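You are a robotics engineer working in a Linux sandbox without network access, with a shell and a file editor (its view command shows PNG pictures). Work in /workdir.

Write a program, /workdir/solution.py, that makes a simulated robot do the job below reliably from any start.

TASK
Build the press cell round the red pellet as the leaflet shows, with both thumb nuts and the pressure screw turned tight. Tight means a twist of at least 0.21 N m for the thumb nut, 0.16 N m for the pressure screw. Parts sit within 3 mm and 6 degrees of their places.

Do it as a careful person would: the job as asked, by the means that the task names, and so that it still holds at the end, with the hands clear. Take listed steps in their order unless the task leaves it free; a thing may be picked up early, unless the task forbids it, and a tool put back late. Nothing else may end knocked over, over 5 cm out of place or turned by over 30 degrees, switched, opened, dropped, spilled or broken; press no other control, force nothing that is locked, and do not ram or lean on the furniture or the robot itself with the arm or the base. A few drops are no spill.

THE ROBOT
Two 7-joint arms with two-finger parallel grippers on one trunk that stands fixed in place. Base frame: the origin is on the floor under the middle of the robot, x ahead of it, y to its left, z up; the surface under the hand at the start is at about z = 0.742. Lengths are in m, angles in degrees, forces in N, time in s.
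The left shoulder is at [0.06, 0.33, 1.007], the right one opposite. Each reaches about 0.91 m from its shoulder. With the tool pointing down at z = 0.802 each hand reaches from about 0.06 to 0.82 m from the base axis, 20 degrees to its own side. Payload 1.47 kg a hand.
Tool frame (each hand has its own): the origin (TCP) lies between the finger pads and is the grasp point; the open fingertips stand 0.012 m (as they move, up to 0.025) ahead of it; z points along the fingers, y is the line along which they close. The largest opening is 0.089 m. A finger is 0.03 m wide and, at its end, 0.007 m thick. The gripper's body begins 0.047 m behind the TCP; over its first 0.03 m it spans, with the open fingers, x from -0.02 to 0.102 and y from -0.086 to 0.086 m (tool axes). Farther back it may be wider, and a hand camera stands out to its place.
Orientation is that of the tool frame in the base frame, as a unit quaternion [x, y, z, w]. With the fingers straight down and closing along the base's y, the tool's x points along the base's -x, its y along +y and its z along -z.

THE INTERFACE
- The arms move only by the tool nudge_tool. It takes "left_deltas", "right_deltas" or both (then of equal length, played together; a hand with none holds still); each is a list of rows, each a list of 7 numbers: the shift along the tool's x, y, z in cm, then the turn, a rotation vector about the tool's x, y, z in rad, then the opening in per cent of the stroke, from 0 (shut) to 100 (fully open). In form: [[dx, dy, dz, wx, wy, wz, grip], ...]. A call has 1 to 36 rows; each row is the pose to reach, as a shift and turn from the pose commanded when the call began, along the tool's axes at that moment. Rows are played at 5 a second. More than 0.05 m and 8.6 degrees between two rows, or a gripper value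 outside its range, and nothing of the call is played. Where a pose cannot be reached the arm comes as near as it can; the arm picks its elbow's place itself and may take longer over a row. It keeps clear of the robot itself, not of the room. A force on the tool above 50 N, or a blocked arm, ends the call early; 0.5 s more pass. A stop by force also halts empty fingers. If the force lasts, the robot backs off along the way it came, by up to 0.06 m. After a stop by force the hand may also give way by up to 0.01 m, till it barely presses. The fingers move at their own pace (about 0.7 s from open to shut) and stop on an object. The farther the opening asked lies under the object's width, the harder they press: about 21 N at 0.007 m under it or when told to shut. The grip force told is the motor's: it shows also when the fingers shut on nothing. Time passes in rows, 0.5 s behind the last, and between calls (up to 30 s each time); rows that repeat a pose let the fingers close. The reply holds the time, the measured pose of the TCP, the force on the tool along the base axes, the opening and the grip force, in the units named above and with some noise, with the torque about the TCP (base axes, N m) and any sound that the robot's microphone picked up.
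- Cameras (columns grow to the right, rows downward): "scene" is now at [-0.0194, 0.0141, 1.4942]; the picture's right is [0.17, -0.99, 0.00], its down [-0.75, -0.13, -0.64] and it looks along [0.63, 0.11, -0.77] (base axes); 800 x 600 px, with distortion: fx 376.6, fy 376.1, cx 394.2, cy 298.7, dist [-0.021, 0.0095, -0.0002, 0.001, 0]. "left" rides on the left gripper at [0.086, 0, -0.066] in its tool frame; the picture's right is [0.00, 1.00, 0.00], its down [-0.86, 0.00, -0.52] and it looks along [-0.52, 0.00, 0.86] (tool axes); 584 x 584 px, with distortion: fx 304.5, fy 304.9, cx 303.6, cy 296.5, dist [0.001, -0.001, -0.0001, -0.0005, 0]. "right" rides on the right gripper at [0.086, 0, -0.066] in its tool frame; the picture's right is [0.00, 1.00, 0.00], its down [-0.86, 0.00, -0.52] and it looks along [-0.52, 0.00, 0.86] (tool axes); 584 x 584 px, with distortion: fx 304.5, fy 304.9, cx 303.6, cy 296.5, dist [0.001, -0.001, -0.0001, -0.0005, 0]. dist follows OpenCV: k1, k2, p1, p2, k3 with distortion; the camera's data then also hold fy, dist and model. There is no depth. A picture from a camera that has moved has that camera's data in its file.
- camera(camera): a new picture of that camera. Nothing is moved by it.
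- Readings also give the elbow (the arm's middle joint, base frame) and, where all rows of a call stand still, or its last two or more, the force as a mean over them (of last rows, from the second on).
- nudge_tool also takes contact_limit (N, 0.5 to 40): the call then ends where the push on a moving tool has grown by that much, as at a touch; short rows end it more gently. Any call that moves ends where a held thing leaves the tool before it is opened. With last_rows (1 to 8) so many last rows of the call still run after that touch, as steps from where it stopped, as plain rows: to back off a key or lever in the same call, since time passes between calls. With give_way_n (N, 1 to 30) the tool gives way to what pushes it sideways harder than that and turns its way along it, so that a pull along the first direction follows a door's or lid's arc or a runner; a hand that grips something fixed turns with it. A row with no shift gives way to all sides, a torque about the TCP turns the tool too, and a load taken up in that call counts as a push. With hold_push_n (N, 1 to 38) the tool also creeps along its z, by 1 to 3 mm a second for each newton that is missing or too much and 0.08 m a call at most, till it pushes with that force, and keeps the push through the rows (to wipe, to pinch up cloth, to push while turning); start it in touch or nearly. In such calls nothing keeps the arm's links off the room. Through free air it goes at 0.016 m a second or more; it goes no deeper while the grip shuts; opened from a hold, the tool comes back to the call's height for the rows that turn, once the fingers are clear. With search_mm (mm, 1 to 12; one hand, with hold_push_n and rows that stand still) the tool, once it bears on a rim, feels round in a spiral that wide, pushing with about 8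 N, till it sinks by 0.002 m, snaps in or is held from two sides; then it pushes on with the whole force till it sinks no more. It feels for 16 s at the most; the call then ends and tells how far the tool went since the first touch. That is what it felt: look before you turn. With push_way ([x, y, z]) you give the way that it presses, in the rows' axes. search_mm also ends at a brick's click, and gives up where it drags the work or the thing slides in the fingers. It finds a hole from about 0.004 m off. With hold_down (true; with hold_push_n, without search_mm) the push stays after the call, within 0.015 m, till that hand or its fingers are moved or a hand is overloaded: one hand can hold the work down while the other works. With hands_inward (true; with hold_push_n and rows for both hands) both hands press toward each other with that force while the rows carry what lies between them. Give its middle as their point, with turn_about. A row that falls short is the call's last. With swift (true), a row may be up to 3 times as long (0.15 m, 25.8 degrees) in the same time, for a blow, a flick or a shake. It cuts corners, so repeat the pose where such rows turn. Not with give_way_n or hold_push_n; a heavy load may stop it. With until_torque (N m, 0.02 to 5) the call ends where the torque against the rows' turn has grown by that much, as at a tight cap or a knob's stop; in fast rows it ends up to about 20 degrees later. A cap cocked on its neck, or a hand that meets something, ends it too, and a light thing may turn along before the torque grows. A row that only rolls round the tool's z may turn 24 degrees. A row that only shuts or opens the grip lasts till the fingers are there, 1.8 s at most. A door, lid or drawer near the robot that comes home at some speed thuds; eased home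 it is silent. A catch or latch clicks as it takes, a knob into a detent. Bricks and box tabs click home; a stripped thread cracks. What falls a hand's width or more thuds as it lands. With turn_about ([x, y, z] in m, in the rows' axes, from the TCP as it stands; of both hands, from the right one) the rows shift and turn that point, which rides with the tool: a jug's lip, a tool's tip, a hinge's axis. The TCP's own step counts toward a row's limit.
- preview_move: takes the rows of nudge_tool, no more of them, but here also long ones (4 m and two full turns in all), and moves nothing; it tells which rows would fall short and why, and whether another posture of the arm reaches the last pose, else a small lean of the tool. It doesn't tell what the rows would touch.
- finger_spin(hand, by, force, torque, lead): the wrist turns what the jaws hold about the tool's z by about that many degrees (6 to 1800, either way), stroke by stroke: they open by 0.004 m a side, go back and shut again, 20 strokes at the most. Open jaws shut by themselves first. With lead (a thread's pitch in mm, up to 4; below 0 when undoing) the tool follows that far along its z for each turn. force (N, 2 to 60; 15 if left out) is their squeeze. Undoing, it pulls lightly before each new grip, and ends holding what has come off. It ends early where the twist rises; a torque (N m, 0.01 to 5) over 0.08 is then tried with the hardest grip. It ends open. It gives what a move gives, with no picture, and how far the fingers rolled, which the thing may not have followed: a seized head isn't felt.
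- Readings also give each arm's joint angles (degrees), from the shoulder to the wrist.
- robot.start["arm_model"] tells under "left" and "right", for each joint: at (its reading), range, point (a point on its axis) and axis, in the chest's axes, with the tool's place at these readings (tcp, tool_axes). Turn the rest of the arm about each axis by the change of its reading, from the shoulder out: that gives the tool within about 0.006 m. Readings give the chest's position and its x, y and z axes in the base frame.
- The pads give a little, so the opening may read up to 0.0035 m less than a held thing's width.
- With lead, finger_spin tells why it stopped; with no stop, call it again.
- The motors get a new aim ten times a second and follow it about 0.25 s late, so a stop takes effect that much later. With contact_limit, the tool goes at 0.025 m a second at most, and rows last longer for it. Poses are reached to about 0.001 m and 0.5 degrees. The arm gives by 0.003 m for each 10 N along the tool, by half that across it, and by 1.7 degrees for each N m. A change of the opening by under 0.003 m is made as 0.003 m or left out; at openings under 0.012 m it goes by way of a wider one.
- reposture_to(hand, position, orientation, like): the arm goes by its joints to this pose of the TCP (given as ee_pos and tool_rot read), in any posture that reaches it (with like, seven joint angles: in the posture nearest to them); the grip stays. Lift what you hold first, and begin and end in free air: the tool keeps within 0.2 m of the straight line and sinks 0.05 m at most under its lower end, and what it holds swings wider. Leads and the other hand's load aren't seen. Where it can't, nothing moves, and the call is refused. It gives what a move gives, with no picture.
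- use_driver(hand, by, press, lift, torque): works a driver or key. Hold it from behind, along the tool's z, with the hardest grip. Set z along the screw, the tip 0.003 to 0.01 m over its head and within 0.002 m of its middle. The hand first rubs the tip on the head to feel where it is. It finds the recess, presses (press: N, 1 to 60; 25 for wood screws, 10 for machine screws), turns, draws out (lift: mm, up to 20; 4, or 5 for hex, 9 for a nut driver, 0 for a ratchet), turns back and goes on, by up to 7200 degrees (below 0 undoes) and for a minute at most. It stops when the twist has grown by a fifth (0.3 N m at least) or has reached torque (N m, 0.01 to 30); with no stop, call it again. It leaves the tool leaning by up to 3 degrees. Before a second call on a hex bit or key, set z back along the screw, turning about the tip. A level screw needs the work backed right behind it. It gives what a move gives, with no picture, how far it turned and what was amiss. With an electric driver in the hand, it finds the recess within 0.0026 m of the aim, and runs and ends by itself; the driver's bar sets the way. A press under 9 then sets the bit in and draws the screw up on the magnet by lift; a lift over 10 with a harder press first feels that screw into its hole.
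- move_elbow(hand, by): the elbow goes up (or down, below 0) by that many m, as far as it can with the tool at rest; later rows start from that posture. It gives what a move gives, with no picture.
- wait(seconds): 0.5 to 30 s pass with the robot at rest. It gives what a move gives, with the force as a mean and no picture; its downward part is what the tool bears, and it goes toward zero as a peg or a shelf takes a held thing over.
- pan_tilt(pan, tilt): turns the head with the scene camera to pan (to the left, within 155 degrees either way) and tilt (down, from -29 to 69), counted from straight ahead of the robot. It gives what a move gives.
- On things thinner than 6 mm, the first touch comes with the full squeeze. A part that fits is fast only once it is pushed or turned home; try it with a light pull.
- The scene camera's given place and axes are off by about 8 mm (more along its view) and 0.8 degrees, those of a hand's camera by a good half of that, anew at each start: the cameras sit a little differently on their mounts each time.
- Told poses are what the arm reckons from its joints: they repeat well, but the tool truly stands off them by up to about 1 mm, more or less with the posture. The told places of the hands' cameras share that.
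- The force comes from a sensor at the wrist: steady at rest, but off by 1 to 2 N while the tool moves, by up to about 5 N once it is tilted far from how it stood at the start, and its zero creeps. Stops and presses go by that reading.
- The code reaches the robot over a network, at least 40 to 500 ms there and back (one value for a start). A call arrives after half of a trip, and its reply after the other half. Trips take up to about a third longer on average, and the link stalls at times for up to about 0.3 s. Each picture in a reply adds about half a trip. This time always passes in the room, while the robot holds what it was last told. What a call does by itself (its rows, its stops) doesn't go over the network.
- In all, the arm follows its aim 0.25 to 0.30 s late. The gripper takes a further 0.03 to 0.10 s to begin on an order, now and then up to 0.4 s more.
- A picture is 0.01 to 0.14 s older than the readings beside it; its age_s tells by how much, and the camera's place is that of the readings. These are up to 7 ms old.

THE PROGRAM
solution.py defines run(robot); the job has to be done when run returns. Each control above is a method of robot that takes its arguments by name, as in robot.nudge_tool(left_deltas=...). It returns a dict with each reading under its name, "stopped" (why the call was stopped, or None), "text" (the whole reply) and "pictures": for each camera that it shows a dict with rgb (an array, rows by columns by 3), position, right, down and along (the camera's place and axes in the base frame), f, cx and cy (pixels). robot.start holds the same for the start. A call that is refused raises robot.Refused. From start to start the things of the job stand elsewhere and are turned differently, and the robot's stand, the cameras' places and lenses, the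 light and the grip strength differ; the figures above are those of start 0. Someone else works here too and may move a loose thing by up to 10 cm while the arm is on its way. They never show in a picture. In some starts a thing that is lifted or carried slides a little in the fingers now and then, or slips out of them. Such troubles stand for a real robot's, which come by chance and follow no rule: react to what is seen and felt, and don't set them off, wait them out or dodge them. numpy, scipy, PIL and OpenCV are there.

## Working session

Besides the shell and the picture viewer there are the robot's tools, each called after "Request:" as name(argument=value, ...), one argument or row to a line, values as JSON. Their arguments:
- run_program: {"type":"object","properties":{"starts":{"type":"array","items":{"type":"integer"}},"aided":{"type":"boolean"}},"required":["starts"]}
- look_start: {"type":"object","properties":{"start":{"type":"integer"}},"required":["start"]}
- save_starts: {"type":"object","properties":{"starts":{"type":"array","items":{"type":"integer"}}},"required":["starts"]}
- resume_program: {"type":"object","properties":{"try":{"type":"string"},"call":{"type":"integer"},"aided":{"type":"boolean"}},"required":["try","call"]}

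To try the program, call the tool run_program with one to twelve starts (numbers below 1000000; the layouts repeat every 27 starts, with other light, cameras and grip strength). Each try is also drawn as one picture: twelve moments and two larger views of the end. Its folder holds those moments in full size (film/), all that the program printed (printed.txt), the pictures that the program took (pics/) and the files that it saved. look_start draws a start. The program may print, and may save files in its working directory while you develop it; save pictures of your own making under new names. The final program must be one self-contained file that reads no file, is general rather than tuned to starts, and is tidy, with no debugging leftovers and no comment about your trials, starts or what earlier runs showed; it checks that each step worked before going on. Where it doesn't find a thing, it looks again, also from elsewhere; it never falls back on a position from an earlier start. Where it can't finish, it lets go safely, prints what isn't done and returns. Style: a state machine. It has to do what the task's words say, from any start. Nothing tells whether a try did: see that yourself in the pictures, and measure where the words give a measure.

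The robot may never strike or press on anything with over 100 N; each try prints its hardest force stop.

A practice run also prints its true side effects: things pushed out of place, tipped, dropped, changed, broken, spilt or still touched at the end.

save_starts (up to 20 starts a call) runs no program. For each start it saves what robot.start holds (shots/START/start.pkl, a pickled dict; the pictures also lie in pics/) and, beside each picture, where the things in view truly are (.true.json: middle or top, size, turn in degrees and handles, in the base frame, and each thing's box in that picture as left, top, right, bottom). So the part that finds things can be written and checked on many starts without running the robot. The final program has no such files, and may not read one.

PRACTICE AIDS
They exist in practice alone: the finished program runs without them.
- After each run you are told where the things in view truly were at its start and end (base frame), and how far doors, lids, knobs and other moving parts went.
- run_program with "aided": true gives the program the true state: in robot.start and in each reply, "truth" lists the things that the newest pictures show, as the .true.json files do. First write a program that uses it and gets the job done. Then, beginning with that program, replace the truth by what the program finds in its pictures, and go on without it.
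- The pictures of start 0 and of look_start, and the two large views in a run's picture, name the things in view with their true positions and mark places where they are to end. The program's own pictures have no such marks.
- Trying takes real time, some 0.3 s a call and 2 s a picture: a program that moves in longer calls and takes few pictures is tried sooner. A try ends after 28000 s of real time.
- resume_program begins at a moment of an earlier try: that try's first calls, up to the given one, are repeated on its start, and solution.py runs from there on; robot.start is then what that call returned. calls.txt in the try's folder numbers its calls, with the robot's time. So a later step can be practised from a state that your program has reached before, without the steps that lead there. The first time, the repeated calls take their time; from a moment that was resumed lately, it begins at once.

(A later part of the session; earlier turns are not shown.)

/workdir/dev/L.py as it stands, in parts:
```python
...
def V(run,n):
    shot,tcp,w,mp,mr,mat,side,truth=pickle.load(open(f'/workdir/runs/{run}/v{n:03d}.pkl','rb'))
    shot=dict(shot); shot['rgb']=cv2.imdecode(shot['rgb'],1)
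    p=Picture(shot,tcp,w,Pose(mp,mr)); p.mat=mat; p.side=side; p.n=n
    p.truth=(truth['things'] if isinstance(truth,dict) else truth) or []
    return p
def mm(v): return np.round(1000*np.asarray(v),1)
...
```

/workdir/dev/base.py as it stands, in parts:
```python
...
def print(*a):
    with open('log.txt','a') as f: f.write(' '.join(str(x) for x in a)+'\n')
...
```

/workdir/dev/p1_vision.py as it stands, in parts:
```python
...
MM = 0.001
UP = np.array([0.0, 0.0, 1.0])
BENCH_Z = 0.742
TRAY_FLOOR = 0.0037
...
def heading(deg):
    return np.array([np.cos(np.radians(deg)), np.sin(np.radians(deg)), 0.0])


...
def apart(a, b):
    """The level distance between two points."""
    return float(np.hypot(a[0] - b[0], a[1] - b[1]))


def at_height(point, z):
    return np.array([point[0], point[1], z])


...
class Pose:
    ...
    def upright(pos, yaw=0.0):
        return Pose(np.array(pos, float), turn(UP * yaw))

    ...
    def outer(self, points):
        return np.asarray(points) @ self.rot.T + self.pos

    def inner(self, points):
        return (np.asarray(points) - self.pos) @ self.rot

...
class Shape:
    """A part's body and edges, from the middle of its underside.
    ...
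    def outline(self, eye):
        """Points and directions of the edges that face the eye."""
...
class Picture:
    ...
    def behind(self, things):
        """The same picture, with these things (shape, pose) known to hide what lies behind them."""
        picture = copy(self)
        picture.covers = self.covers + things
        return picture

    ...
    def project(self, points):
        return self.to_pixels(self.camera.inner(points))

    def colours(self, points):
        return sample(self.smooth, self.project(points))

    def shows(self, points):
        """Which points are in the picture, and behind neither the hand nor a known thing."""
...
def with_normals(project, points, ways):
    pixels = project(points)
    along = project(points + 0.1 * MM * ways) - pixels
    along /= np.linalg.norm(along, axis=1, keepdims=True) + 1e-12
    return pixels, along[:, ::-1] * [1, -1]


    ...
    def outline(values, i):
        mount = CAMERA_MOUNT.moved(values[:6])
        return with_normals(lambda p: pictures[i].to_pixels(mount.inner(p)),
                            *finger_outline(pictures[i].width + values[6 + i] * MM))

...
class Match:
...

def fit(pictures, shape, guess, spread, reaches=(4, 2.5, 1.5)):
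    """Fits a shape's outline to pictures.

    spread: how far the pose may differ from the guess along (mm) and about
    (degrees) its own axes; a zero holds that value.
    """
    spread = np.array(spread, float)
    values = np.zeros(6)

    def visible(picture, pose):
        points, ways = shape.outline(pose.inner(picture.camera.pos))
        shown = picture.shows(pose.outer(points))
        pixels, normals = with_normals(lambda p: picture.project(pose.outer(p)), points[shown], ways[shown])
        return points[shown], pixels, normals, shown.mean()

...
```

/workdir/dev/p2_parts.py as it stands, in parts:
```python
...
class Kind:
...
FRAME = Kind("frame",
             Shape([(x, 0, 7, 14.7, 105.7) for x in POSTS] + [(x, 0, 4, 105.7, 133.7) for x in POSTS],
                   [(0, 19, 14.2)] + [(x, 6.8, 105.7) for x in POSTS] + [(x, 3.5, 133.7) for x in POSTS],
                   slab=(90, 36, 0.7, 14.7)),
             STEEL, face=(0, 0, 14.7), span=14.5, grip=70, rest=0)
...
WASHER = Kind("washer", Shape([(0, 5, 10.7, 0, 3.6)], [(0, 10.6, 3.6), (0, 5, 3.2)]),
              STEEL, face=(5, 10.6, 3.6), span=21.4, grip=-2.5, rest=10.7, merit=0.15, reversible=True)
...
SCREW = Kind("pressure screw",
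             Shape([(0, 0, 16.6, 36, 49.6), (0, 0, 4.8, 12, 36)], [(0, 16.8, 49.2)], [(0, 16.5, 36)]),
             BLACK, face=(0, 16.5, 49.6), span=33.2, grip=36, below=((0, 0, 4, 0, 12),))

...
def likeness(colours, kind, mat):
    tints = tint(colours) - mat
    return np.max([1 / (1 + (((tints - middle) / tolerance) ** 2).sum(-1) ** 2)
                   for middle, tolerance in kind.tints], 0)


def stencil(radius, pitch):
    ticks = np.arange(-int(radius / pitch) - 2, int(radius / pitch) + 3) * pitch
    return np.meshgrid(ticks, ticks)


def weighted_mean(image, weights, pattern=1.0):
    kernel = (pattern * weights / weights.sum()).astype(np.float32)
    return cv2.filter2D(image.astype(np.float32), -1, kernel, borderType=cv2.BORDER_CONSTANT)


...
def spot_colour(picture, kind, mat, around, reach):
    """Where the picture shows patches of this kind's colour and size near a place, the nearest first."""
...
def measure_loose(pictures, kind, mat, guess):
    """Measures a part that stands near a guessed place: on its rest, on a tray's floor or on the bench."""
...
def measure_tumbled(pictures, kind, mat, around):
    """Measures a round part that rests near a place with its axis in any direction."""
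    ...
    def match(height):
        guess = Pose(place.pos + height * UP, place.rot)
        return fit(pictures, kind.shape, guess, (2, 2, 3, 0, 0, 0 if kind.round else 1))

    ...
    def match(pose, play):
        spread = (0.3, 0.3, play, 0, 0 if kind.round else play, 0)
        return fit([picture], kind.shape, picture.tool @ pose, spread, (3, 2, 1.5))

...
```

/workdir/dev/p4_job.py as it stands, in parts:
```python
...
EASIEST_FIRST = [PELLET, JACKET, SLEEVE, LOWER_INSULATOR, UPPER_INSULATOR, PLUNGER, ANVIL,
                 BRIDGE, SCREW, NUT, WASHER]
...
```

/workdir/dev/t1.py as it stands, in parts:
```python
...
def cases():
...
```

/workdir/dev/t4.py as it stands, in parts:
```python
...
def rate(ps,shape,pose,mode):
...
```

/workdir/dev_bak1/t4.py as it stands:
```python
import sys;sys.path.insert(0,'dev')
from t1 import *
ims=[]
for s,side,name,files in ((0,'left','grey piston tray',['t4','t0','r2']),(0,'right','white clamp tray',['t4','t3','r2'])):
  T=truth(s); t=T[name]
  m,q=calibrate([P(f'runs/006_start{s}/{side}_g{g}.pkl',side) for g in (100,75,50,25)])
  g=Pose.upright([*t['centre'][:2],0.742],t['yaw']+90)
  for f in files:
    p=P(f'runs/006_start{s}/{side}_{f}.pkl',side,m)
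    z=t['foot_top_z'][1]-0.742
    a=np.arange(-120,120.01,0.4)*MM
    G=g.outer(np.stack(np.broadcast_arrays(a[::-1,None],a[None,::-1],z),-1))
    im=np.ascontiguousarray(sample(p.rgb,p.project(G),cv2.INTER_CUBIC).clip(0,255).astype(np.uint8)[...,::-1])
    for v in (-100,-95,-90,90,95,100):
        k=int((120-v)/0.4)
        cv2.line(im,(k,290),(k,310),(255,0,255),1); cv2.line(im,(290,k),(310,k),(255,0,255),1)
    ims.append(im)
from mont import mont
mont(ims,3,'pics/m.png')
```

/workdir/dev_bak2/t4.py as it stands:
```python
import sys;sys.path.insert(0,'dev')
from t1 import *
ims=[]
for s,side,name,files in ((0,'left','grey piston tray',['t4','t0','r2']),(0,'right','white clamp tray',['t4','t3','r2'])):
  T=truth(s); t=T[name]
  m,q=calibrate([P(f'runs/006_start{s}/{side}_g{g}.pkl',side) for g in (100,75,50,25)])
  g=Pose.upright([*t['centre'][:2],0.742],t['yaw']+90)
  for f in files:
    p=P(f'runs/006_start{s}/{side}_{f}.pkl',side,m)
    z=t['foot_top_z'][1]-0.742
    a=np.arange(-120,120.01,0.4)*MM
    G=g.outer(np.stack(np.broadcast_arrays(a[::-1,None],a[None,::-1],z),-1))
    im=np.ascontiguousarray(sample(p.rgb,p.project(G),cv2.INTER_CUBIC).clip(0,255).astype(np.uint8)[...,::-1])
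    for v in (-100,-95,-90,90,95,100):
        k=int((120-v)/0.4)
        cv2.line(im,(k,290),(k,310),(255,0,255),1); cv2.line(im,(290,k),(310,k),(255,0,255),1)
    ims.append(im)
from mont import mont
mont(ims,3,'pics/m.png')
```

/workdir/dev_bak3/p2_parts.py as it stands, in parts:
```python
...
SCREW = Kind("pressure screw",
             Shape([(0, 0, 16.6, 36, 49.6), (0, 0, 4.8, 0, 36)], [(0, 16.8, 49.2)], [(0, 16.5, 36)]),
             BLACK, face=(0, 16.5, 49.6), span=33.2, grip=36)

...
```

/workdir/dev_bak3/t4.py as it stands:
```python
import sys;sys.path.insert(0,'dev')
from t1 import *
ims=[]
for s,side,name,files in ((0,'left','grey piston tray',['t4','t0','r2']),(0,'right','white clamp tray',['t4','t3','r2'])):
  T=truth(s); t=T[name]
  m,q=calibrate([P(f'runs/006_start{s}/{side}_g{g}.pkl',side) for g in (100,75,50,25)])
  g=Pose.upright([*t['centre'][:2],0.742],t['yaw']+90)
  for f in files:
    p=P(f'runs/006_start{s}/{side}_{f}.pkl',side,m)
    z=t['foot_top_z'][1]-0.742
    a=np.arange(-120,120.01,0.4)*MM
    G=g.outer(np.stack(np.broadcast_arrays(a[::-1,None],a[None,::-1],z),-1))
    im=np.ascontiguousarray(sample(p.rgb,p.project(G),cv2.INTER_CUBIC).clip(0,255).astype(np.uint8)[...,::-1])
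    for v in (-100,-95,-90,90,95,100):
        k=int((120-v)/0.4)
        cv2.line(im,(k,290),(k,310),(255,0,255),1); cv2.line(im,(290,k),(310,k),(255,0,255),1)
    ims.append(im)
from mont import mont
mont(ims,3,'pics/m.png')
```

```bash
cd /workdir && python3 - <<'E'
import re
p='dev/p2_parts.py'; s=open(p).read()
s=s.replace('''Shape([(0, 0, 16.6, 36, 49.6), (0, 0, 4.8, 12, 36)], [(0, 16.8, 49.2)], [(0, 16.5, 36)]),
             BLACK, face=(0, 16.5, 49.6), span=33.2, grip=36, below=((0, 0, 4, 0, 12),))''','''Shape([(0, 0, 16.6, 36, 49.6), (0, 0, 4.8, 0, 36)], [(0, 16.8, 49.2)], [(0, 16.5, 36)]),
             BLACK, face=(0, 16.5, 49.6), span=33.2, grip=36)''')
open(p,'w').write(s)
E
cat > dev/t5.py <<'E'
from t4 import *
def inside(ps,kind,pose,mat):
    # colour likeness on the body and round it
    belt=np.array([kind.waist*UP+0.4*kind.girth*heading(a) for a in range(0,360,30)])
    a=np.mean([likeness(p.colours(pose.outer(belt)),kind,mat) for p in ps])
    ring=np.array([pose.outer(kind.waist*UP)+0.95*kind.girth*heading(a) for a in range(0,360,15)])
    b=np.mean([likeness(p.colours(ring),kind,mat) for p in ps])
    return a,b
def every():
    out=[(r,k,ns[1:],c,t) for r,k,ns,c,t in cases()]
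    for f in sorted(glob.glob('/workdir/runs/024*/log.txt')):
        for l in open(f):
            m=re.match(r'  TUMBLED (.*) \[(\d+), (\d+)\] \[(.*?)\] tilt (\d+).*true (.*)',l)
            if m:
                kind=next(k for k in EASIEST_FIRST if k.name==m.group(1)); c=np.array([float(x) for x in m.group(4).split()])/1000
                tr=eval(m.group(6)); ok=tr and apart(np.array(tr[0])/1000,c)<0.01
                out.append((f.split('/')[3],kind,[int(m.group(2)),int(m.group(3))],c,tr[1] if ok else -1))
    return out
if __name__=='__main__':
  for run,kind,ns,c,tilt in sorted(every(),key=lambda e:(e[1].name,e[4])):
    ps=[V(run,n) for n in ns]; mat=ps[0].mat; m=measure_tumbled(ps,kind,mat,c); up=measure_loose(ps,kind,mat,Pose.upright(at_height(c,BENCH_Z+kind.rest)))
    print(run[4:],kind.name[-7:],ns[0],'true',tilt,'found %.0f'%m.pose.tilt,'plain %.2f/%.2f loose %.2f/%.2f/%.2f'%(m.score,up.score,rate(ps,kind.solid,m.pose,2),rate(ps,kind.solid,up.pose,2),rate(ps,kind.shape,up.pose,2)),'col %.2f %.2f'%inside(ps,kind,m.pose,mat))
E
cd dev && time python3 t5.py
```

```text
start8  sleeve 36 true 0 found 1 plain 0.82/0.83 loose 0.91/0.87/0.89 col 0.36 0.09
start11  sleeve 32 true 0 found 1 plain 0.72/0.75 loose 0.83/0.82/0.86 col 0.37 0.07
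start16  sleeve 32 true 0 found 1 plain 0.75/0.77 loose 0.87/0.85/0.88 col 0.35 0.09
start3  sleeve 32 true 16 found 15 plain 0.73/0.23 loose 0.84/0.39/0.36 col 0.38 0.12
start3 sulator 53 true 0 found 0 plain 0.85/0.89 loose 0.87/0.88/0.91 col 0.70 0.43
start8 sulator 57 true 0 found 0 plain 0.85/0.89 loose 0.87/0.89/0.92 col 0.76 0.36
start11 sulator 53 true 0 found 0 plain 0.81/0.86 loose 0.83/0.84/0.88 col 0.70 0.29
start16 sulator 53 true 0 found 1 plain 0.86/0.90 loose 0.88/0.88/0.92 col 0.80 0.24
start26 sulator 95 true 0 found 32 plain 0.80/0.87 loose 0.85/0.85/0.89 col 0.56 0.43
start3  jacket 39 true 0 found 1 plain 0.88/0.92 loose 0.92/0.91/0.95 col 0.60 0.04
start8  jacket 43 true 0 found 1 plain 0.88/0.91 loose 0.92/0.88/0.91 col 0.61 0.04
start11  jacket 39 true 0 found 2 plain 0.77/0.81 loose 0.85/0.73/0.78 col 0.57 0.04
start16  jacket 39 true 0 found 1 plain 0.89/0.92 loose 0.92/0.90/0.92 col 0.60 0.04
start27 plunger 71 true -1 found 59 plain 0.08/-0.08 loose 0.22/-0.00/0.03 col 0.06 0.04
start27 plunger 77 true -1 found 58 plain 0.07/-0.22 loose 0.20/-0.06/-0.08 col 0.10 0.03
start27 plunger 82 true -1 found 101 plain 0.15/-0.16 loose 0.26/-0.03/-0.04 col 0.08 0.09
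start27 plunger 88 true -1 found 76 plain 0.22/-0.30 loose 0.34/-0.14/-0.16 col 0.25 0.11
start27 plunger 94 true -1 found 109 plain 0.22/-0.30 loose 0.29/-0.12/-0.14 col 0.35 0.11
start27 plunger 101 true -1 found 95 plain 0.17/0.07 loose 0.28/0.22/0.23 col 0.21 0.09
start27 plunger 104 true -1 found 34 plain 0.73/-0.24 loose 0.83/-0.09/-0.10 col 0.97 0.13
start28 plunger 67 true -1 found 94 plain 0.24/-0.08 loose 0.40/0.09/0.09 col 0.45 0.20
start28 plunger 81 true -1 found 94 plain 0.21/-0.10 loose 0.38/0.02/0.04 col 0.32 0.15
start28 plunger 85 true -1 found 77 plain 0.12/-0.10 loose 0.29/0.04/0.04 col 0.44 0.17
start28 plunger 90 true -1 found 97 plain 0.20/-0.00 loose 0.35/0.15/0.14 col 0.47 0.15
start28 plunger 94 true -1 found 97 plain 0.22/-0.01 loose 0.34/0.18/0.16 col 0.51 0.16
start28 plunger 101 true -1 found 83 plain 0.20/-0.27 loose 0.32/-0.09/-0.10 col 0.21 0.10
start26 plunger 70 true 0 found 1 plain 0.80/0.81 loose 0.88/0.87/0.88 col 0.72 0.04
start26 plunger 86 true 0 found 0 plain 0.81/0.82 loose 0.88/0.88/0.88 col 0.75 0.04
start3 plunger 15 true 33 found 32 plain 0.67/0.27 loose 0.81/0.26/0.26 col 0.62 0.05
start11 plunger 15 true 35 found 37 plain 0.55/0.06 loose 0.71/0.24/0.23 col 0.71 0.05
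start16 plunger 15 true 70 found 69 plain 0.37/-0.18 loose 0.64/-0.06/-0.07 col 0.56 0.07
start26 plunger 64 true 70 found 72 plain 0.60/-0.13 loose 0.76/-0.01/0.00 col 0.44 0.03
start26 plunger 80 true 70 found 69 plain 0.29/-0.08 loose 0.64/0.03/0.04 col 0.63 0.10
start28 plunger 76 true 70 found 69 plain 0.26/-0.04 loose 0.56/0.10/0.10 col 0.70 0.08
start27 plunger 66 true 90 found 90 plain 0.27/-0.16 loose 0.55/-0.00/-0.01 col 0.70 0.11
start28 plunger 70 true 91 found 90 plain 0.46/-0.14 loose 0.62/-0.07/-0.06 col 0.80 0.12
start8 plunger 15 true 180 found 179 plain 0.39/-0.07 loose 0.52/0.11/0.11 col 0.55 0.03
start26 plunger 74 true 180 found 180 plain 0.69/0.44 loose 0.81/0.55/0.57 col 0.77 0.04
start26 e screw 188 true 0 found 3 plain 0.61/0.68 loose 0.73/0.68/0.79 col 0.85 0.08
start3 e screw 60 true 42 found 41 plain 0.49/-0.01 loose 0.66/0.19/0.19 col 0.52 0.14
start8 e screw 64 true 43 found 32 plain 0.59/-0.31 loose 0.73/-0.15/-0.17 col 0.76 0.11
start11 e screw 60 true 70 found 69 plain 0.36/-0.17 loose 0.57/0.01/0.02 col 0.66 0.15
start26 e screw 192 true 90 found 89 plain 0.39/-0.28 loose 0.64/-0.12/-0.09 col 0.86 0.09
start16 e screw 60 true 180 found 180 plain 0.59/-0.26 loose 0.73/-0.15/-0.20 col 0.80 0.09
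start3  pellet 46 true 0 found 1 plain 0.85/0.85 loose 0.92/0.91/0.91 col 0.74 0.04
start8  pellet 50 true 0 found 2 plain 0.86/0.86 loose 0.93/0.91/0.91 col 0.83 0.04
start11  pellet 46 true 0 found 0 plain 0.84/0.84 loose 0.92/0.87/0.87 col 0.75 0.04
start16  pellet 46 true 0 found 2 plain 0.85/0.83 loose 0.92/0.89/0.89 col 0.77 0.04
start8 l anvil 29 true 0 found 1 plain 0.52/0.46 loose 0.74/0.72/0.73 col 0.82 0.95
start3 umb nut 74 true 0 found 3 plain 0.79/0.84 loose 0.87/0.85/0.91 col 0.99 0.09
start8 umb nut 78 true 0 found 3 plain 0.80/0.87 loose 0.88/0.82/0.90 col 0.84 0.14
start8 umb nut 92 true 0 found 2 plain 0.80/0.87 loose 0.86/0.83/0.90 col 0.90 0.10
start11 umb nut 70 true 0 found 2 plain 0.74/0.80 loose 0.80/0.79/0.85 col 0.83 0.15
start26 umb nut 147 true 0 found 3 plain 0.79/0.84 loose 0.88/0.83/0.90 col 0.80 0.15
start26 umb nut 151 true 0 found 2 plain 0.81/0.86 loose 0.88/0.86/0.93 col 0.78 0.18
start26 umb nut 155 true 0 found 2 plain 0.81/0.85 loose 0.88/0.85/0.91 col 0.71 0.22
start26 umb nut 171 true 0 found 3 plain 0.80/0.85 loose 0.89/0.86/0.92 col 0.76 0.19
start26 umb nut 175 true 0 found 3 plain 0.80/0.85 loose 0.89/0.86/0.92 col 0.80 0.14
start26 umb nut 179 true 0 found 3 plain 0.77/0.81 loose 0.84/0.82/0.88 col 0.77 0.11
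start11 umb nut 84 true 32 found 1 plain 0.70/0.15 loose 0.77/0.40/0.41 col 0.99 0.34
start26 umb nut 164 true 33 found 31 plain 0.69/0.27 loose 0.84/0.50/0.50 col 0.62 0.10
start3 umb nut 88 true 42 found 41 plain 0.57/0.14 loose 0.76/0.32/0.35 col 0.59 0.07
start3 washer 81 true 0 found 6 plain 0.75/0.92 loose 0.91/0.90/0.95 col 0.99 1.00
start11 washer 77 true 0 found 13 plain 0.70/0.87 loose 0.87/0.89/0.92 col 0.95 0.97
start16 washer 67 true 0 found 5 plain 0.67/0.87 loose 0.86/0.89/0.91 col 0.95 0.99
start26 washer 114 true 0 found 10 plain 0.84/0.96 loose 0.93/0.94/0.96 col 0.91 1.00
start26 washer 125 true 0 found 16 plain 0.72/0.83 loose 0.86/0.88/0.91 col 0.97 1.00
start26 washer 134 true 0 found 22 plain 0.67/0.75 loose 0.86/0.87/0.89 col 0.98 0.99
start26 washer 138 true 0 found 13 plain 0.73/0.93 loose 0.91/0.93/0.94 col 0.91 0.99
start26 washer 118 true 20 found 22 plain 0.74/0.73 loose 0.89/0.74/0.67 col 0.99 1.00
start3 washer 67 true 27 found 30 plain 0.60/0.55 loose 0.81/0.73/0.71 col 0.98 1.00
start8 washer 85 true 158 found 21 plain 0.55/0.47 loose 0.77/0.61/0.67 col 0.98 0.99
start8 washer 71 true 180 found 12 plain 0.82/0.91 loose 0.93/0.92/0.93 col 0.98 0.83
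start3 sulator 22 true 0 found 180 plain 0.92/0.91 loose 0.95/0.94/0.95 col 0.60 0.08
start8 sulator 22 true 0 found 180 plain 0.90/0.91 loose 0.93/0.93/0.94 col 0.59 0.08
start11 sulator 22 true 0 found 180 plain 0.92/0.90 loose 0.94/0.92/0.94 col 0.65 0.09
start16 sulator 22 true 0 found 180 plain 0.92/0.91 loose 0.94/0.92/0.94 col 0.59 0.08
real	1m50.320s
user	1m48.760s
sys	0m1.687s
```

```bash
cd /workdir && python3 - <<'E'
p='dev/p1_vision.py'; s=open(p).read()
old=s[s.index("def fit(pictures"):]
new='''def visible(picture, shape, pose):
    """The points of a shape's outline that are in view: with their pixels, normals and lengths there."""
    points, ways = shape.outline(pose.inner(picture.camera.pos))
    shown = picture.shows(pose.outer(points))
    return points[shown], *with_normals(lambda p: picture.project(pose.outer(p)), points[shown], ways[shown]), shown.mean()
'''
E
grep -n "with_normals" dev/p*.py
```

```text
dev/p1_vision.py:299:def with_normals(project, points, ways):
dev/p1_vision.py:327:        _, normals = with_normals(lambda p: picture.to_pixels(CAMERA_MOUNT.inner(p)), points, ways)
dev/p1_vision.py:345:        return with_normals(lambda p: pictures[i].to_pixels(mount.inner(p)),
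dev/p1_vision.py:384:        pixels, normals = with_normals(lambda p: picture.project(pose.outer(p)), points[shown], ways[shown])
dev/p2_parts.py:227:                pixels, normals = with_normals(lambda p: picture.project(pose.outer(p)), points[shown], ways[shown])
```

```bash
cd /workdir && cat > dev/t6.py <<'E'
from t4 import *
from t3c import cell
out=[(r,k,ns[0]) for r,k,ns,c,t in cases() if t>5]
for f in sorted(glob.glob('/workdir/runs/024*/log.txt')):
    for l in open(f):
        m=re.match(r'    pic (\d+)',l)
        if m: n=int(m.group(1))
        m=re.match(r'  BLOBS (.*?) \[',l)
        if m: out.append((f.split('/')[3],next(k for k in EASIEST_FIRST if k.name==m.group(1)),n))
for run,kind,n in out:
    if kind is WASHER: continue
    p=V(run,n); p=p.behind(cell(p)); res=[]
    tr=[t for t in p.truth if kind.name in t['name']]
    for b in spot_colour(p,kind,p.mat,p.tool.pos,0.17):
        t=[t['tilt'] for t in tr if apart(t['centre'],b.pos)<0.025]
        if t and t[0]<5: continue
        m=measure_tumbled([p],kind,p.mat,b.pos)
        res.append(f"{'TRUE %d'%t[0] if t else 'junk'} {mm(b.pos[:2]).astype(int)} {m.pose.tilt:.0f}d {rate([p],kind.solid,m.pose,2):.2f}")
    print(run[4:],kind.name[-7:],n,[(mm(t['centre'][:2]).astype(int).tolist(),t['tilt']) for t in tr if t['tilt']>5],' | '.join(res))
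E
cat > dev/t3c.py <<'E'
from L import *
def cell(p):
    fr=[t for t in p.truth if 'frame' in t['name']]
    return [(FRAME.shape,Pose.upright(at_height(fr[0]['centre'],BENCH_Z),fr[0]['yaw']))] if fr else []
E
cd dev && time python3 t6.py
```

```text
start3 plunger 14 [([708, 271], 33)] TRUE 33 [715 279] 21d 0.73 | junk [586 360] 34d 0.87 | junk [871 264] 47d 0.45
start3  sleeve 31 [([581, 277], 16)] TRUE 16 [578 275] 16d 0.85
start3 e screw 59 [([639, -167], 42)] TRUE 42 [ 649 -187] 41d 0.70 | junk [803 -49] 64d 0.42
start3 umb nut 87 [([570, -25], 42)] TRUE 42 [573 -27] 40d 0.79 | junk [ 711 -122] 52d 0.63
start8 plunger 14 [([724, 177], 180)] TRUE 180 [725 179] 4d 0.97 | junk [625 315] 33d 0.86 | junk [910 179] 47d 0.49
start8 e screw 63 [([696, -243], 43)] TRUE 43 [ 694 -240] 19d 0.93
start11 plunger 14 [([769, 175], 35)] TRUE 35 [774 179] 38d 0.71 | junk [927 220] 54d 0.38 | junk [927 160] 44d 0.44
start11 e screw 59 [([683, -234], 70)] TRUE 70 [ 690 -245] 71d 0.69 | junk [ 851 -158] 59d 0.69
start11 umb nut 83 [([623, -200], 32)] TRUE 32 [ 619 -202] 15d 0.92 | junk [ 756 -224] 85d 0.42
start16 plunger 14 [([690, 124], 70)] TRUE 70 [690 124] 71d 0.72 | junk [588 298] 36d 0.88 | junk [872 217] 48d 0.51
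start16 e screw 59 [([619, -183], 180)] TRUE 180 [ 614 -182] 177d 0.87
start26 plunger 63 [([789, 116], 70)] TRUE 70 [788 113] 73d 0.67
start26 plunger 69 [] 
start26 plunger 73 [([618, 195], 180)] TRUE 180 [618 191] 18d 0.95
start26 plunger 79 [([599, 195], 70)] TRUE 70 [604 193] 109d 0.46
start26 plunger 85 [] 
start26 sulator 94 [] 
start26 umb nut 146 [] 
start26 umb nut 150 [([617, -139], 33)] TRUE 33 [ 616 -144] 30d 0.86
start26 umb nut 154 [([617, -139], 33)] TRUE 33 [ 617 -141] 9d 0.83
start26 umb nut 163 [([617, -139], 33)] TRUE 33 [ 616 -144] 30d 0.85
start26 umb nut 170 [] 
start26 umb nut 174 [] 
start26 umb nut 178 [] 
start26 e screw 187 [] junk [ 859 -178] 51d 0.42
start26 e screw 191 [([667, -314], 90)] TRUE 90 [ 656 -306] 89d 0.68 | junk [ 860 -177] 47d 0.39
start27 plunger 65 [([669, 252], 90)] TRUE 90 [662 256] 106d 0.46 | junk [854 245] 53d 0.39 | junk [855 293] 80d 0.68
start27 plunger 68 [([669, 252], 90)] TRUE 90 [662 256] 105d 0.41 | junk [851 244] 54d 0.37 | junk [856 293] 80d 0.69
start27 plunger 69 [([669, 252], 90)] TRUE 90 [663 254] 106d 0.39 | junk [850 244] 54d 0.40 | junk [855 293] 80d 0.69
start27 plunger 70 [([669, 252], 90)] TRUE 90 [664 257] 109d 0.38 | junk [825 284] 82d 0.62 | junk [498 332] 61d 0.59
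start27 plunger 73 [([669, 252], 90)] TRUE 90 [662 253] 105d 0.36
start27 plunger 74 [([669, 252], 90)] TRUE 90 [663 255] 106d 0.41 | junk [850 243] 52d 0.42 | junk [856 294] 80d 0.69
start27 plunger 75 [([669, 252], 90)] TRUE 90 [663 256] 25d 0.72
start27 plunger 76 [([669, 252], 90)] TRUE 90 [666 256] 89d 0.51 | junk [466 335] 70d 0.50 | junk [793 272] 87d 0.66
start27 plunger 79 [([669, 252], 90)] TRUE 90 [662 255] 105d 0.47 | junk [857 294] 80d 0.68
start27 plunger 80 [([669, 252], 90)] TRUE 90 [662 255] 105d 0.42 | junk [849 243] 52d 0.43 | junk [855 293] 80d 0.68
start27 plunger 81 [([669, 252], 90)] junk [302 335] 75d 0.50
start27 plunger 84 [([669, 252], 90)] TRUE 90 [662 255] 105d 0.46 | junk [854 244] 54d 0.39 | junk [856 294] 80d 0.69
start27 plunger 85 [([669, 252], 90)] TRUE 90 [661 254] 105d 0.46 | junk [855 292] 80d 0.70
start27 plunger 86 [([669, 252], 90)] 
start27 plunger 87 [([669, 252], 90)] TRUE 90 [665 255] 89d 0.52 | junk [466 335] 70d 0.50 | junk [793 272] 87d 0.64
start27 plunger 90 [([669, 252], 90)] TRUE 90 [661 254] 105d 0.46
start27 plunger 91 [([669, 252], 90)] TRUE 90 [662 254] 105d 0.47
start27 plunger 92 [([669, 252], 90)] junk [845 155] 32d 0.43 | TRUE 90 [658 255] 40d 0.50
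start27 plunger 93 [([669, 252], 90)] TRUE 90 [666 256] 89d 0.50 | junk [466 335] 71d 0.50 | junk [793 236] 90d 0.63
start27 plunger 96 [([669, 252], 90)] TRUE 90 [662 255] 105d 0.48
start27 plunger 97 [([669, 252], 90)] TRUE 90 [663 255] 106d 0.47
start27 plunger 98 [([669, 252], 90)] TRUE 90 [658 256] 90d 0.55
start27 plunger 99 [([669, 252], 90)] TRUE 90 [666 255] 89d 0.53 | junk [466 336] 71d 0.48
start27 plunger 100 [([669, 252], 90)] TRUE 90 [666 257] 58d 0.43 | junk [792 205] 82d 0.62 | junk [792 122] 89d 0.53
start27 plunger 103 [([669, 252], 90)] junk [588 -98] 39d 0.89
start28 plunger 66 [([707, 400], 91)] junk [784 198] 88d 0.67 | TRUE 91 [706 399] 40d 0.70 | junk [843  91] 98d 0.44
start28 plunger 69 [([707, 400], 91)] TRUE 91 [706 398] 22d 0.66
start28 plunger 75 [([574, 259], 70)] TRUE 70 [580 259] 74d 0.42
start28 plunger 78 [([574, 259], 70)] TRUE 70 [580 260] 39d 0.48
start28 plunger 79 [([574, 259], 70)] TRUE 70 [579 259] 41d 0.45
start28 plunger 80 [([574, 259], 70)] TRUE 70 [579 259] 69d 0.62 | junk [789 199] 93d 0.67
start28 plunger 83 [([574, 259], 70)] TRUE 70 [579 259] 42d 0.44
start28 plunger 84 [] junk [798 205] 79d 0.67 | junk [918  34] 53d 0.43 | junk [953  35] 56d 0.60
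start28 plunger 87 [([574, 259], 70)] TRUE 70 [579 259] 73d 0.37
start28 plunger 88 [] junk [837  40] 56d 0.52 | junk [963  94] 62d 0.24 | junk [963  49] 96d 0.35
start28 plunger 89 [([574, 259], 70)] TRUE 70 [578 259] 69d 0.63 | junk [788 166] 95d 0.79
start28 plunger 92 [([574, 259], 70)] TRUE 70 [579 258] 105d 0.40
start28 plunger 93 [] junk [797 172] 79d 0.67 | junk [919   1] 51d 0.38 | junk [952   1] 57d 0.61
start28 plunger 96 [([574, 259], 70)] TRUE 70 [579 259] 76d 0.42
start28 plunger 97 [] junk [958   7] 50d 0.57
start28 plunger 98 [([574, 259], 70)] TRUE 70 [579 259] 69d 0.61 | junk [790 163] 95d 0.65
start28 plunger 99 [([574, 259], 70)] TRUE 70 [579 262] 69d 0.51 | junk [793 171] 84d 0.58
start28 plunger 100 [] junk [491 597] 105d 0.39
real	1m37.249s
user	1m35.379s
sys	0m2.020s
```

```bash
cd /workdir && cat > dev/t6.py <<'E'
from t4 import *
from t3c import cell
def blobs(picture, kind, mat, around, reach, tints):
    k=copy(kind); k.tints=tints
    pitch, radius = 1.5 * MM, kind.girth / 2
    x, y = stencil(reach, pitch)
    plan = np.stack([around[0] + x, around[1] + y, np.full(x.shape, BENCH_Z + TRAY_FLOOR + 0.8 * radius)], -1)
    alike = likeness(picture.colours(plan), k, mat) * picture.shows(plan.reshape(-1, 3)).reshape(x.shape)
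    spans = np.hypot(*stencil(2.5 * radius, pitch)) / radius
    votes = weighted_mean(alike, 1.0 * (spans < 0.8)) - weighted_mean(alike, 1.0 * (np.abs(spans - 2) < 0.5))
    found = []
    while votes.max() > 0.25 and len(found) < 4:
        best = np.unravel_index(np.argmax(votes), votes.shape)
        found.append((votes[best],plan[best]))
        votes[np.hypot(x - x[best], y - y[best]) < 2 * radius] = 0
    return found
out=[(r,k,ns[0]) for r,k,ns,c,t in cases() if t>5]
for f in sorted(glob.glob('/workdir/runs/024*/log.txt')):
    for l in open(f):
        m=re.match(r'    pic (\d+)',l)
        if m: n=int(m.group(1))
        m=re.match(r'  BLOBS (.*?) \[',l)
        if m: out.append((f.split('/')[3],next(k for k in EASIEST_FIRST if k.name==m.group(1)),n))
for run,kind,n in out:
    if kind is WASHER or (n>80 and '27' in run) or (n>90 and '28' in run): continue
    p=V(run,n); p=p.behind(cell(p)); 
    tr=[t for t in p.truth if kind.name in t['name']]
    if not any(t['tilt']>5 for t in tr): continue
    line=[]
    for tints in (kind.tints,kind.tints[:1])[:len(kind.tints)]:
      res=[]
      for v,b in blobs(p,kind,p.mat,p.tool.pos,0.17,tints):
        t=[t['tilt'] for t in tr if apart(t['centre'],b)<0.025]
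        if t and t[0]<5: continue
        res.append(f"T{t[0]} {v:.2f}" if t else f"j{round(b[0]*1000)},{round(b[1]*1000)} {v:.2f}")
      line.append(' '.join(res))
    print(run[9:],kind.name[-5:],n,' || '.join(line))
E
cd dev && time python3 t6.py
```

```text
3 unger 14 T33 0.63 j587,360 0.61 j872,264 0.42 j860,132 0.37 || T33 0.63 j872,264 0.61 j581,291 0.33 j545,380 0.26
3 leeve 31 T16 0.42
3 screw 59 T42 0.68 j804,-50 0.45
3 b nut 87 j712,-122 0.59 T42 0.56 j524,70 0.30 || j712,-122 0.61 T42 0.59
8 unger 14 T180 0.83 j910,179 0.57 j625,316 0.53 j582,331 0.37 || T180 0.83 j910,179 0.73 j583,331 0.38 j624,247 0.34
8 screw 63 T43 0.91 j842,-94 0.35
11 unger 14 j928,160 0.54 T35 0.52 j928,220 0.41 j638,247 0.39 || j928,162 0.74 T35 0.52 j640,178 0.32
11 screw 59 T70 0.74 j851,-159 0.39
11 b nut 83 j756,-225 0.60 T32 0.54 j708,-181 0.34 || T32 0.70 j756,-225 0.65
16 unger 14 T70 0.71 j872,217 0.54 j589,298 0.51 j584,229 0.32 || T70 0.71 j872,217 0.65 j584,229 0.32 j545,330 0.25
16 screw 59 T180 0.79 j801,-101 0.30
26 unger 63 T70 0.60 j905,31 0.27 j898,173 0.26 || T70 0.60
26 unger 73 T180 0.84 j450,283 0.33 || T180 0.84 j450,283 0.33
26 unger 79 T70 0.68 || T70 0.68
26 b nut 150 T33 0.48 j756,-140 0.28 j738,-296 0.27 || T33 0.64
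26 b nut 154 T33 0.52 j743,-299 0.27 j772,-300 0.26 || T33 0.64
26 b nut 163 T33 0.56 || T33 0.67
26 screw 191 T90 0.73 j860,-178 0.66
27 unger 65 T90 0.61 j856,294 0.41 j854,246 0.35 j851,115 0.35 || T90 0.59 j529,334 0.27
27 unger 68 T90 0.60 j856,294 0.49 j852,244 0.42 j852,115 0.42 || T90 0.58 j529,333 0.26
27 unger 69 T90 0.61 j855,294 0.46 j851,244 0.41 j852,115 0.38 || T90 0.59 j528,333 0.27
27 unger 70 T90 0.66 j825,284 0.49 j498,332 0.41 j800,277 0.34 || T90 0.60 j498,332 0.41
27 unger 73 T90 0.60 j529,333 0.27 j856,293 0.26 || T90 0.60 j529,333 0.27
27 unger 74 T90 0.61 j857,294 0.49 j851,243 0.43 j851,116 0.41 || T90 0.58 j528,333 0.27
27 unger 75 T90 0.92 j336,336 0.29 || T90 0.94 j336,336 0.29
27 unger 76 T90 0.81 j794,273 0.55 j467,336 0.44 j788,192 0.35 || T90 0.81 j467,336 0.44
27 unger 79 T90 0.59 j857,295 0.36 j856,247 0.31 j856,166 0.27 || T90 0.58
27 unger 80 T90 0.61 j856,293 0.43 j850,244 0.39 j854,164 0.35 || T90 0.59 j529,332 0.29
28 unger 66 T91 0.84 j843,92 0.51 j785,198 0.49 j852,204 0.38 || T91 0.84 j866,111 0.29 j534,332 0.28
28 unger 69 T91 0.76 j849,94 0.35 j534,331 0.29 j789,201 0.26 || T91 0.76 j534,331 0.29
28 unger 75 T70 0.71 j412,332 0.27 || T70 0.61 j412,332 0.27
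28 unger 78 T70 0.72 j411,331 0.26 || T70 0.62 j411,331 0.26
28 unger 79 T70 0.70 j416,331 0.26 || T70 0.61 j416,331 0.26
28 unger 80 T70 0.73 j789,199 0.45 j777,159 0.32 j467,334 0.29 || T70 0.69 j467,334 0.29
28 unger 83 T70 0.72 j411,332 0.26 || T70 0.62 j411,332 0.26
28 unger 87 T70 0.71 j412,332 0.27 || T70 0.62 j412,332 0.27
28 unger 89 T70 0.72 j789,166 0.60 j466,334 0.29 || T70 0.69 j466,334 0.29
real	0m6.541s
user	0m6.517s
sys	0m0.228s
```

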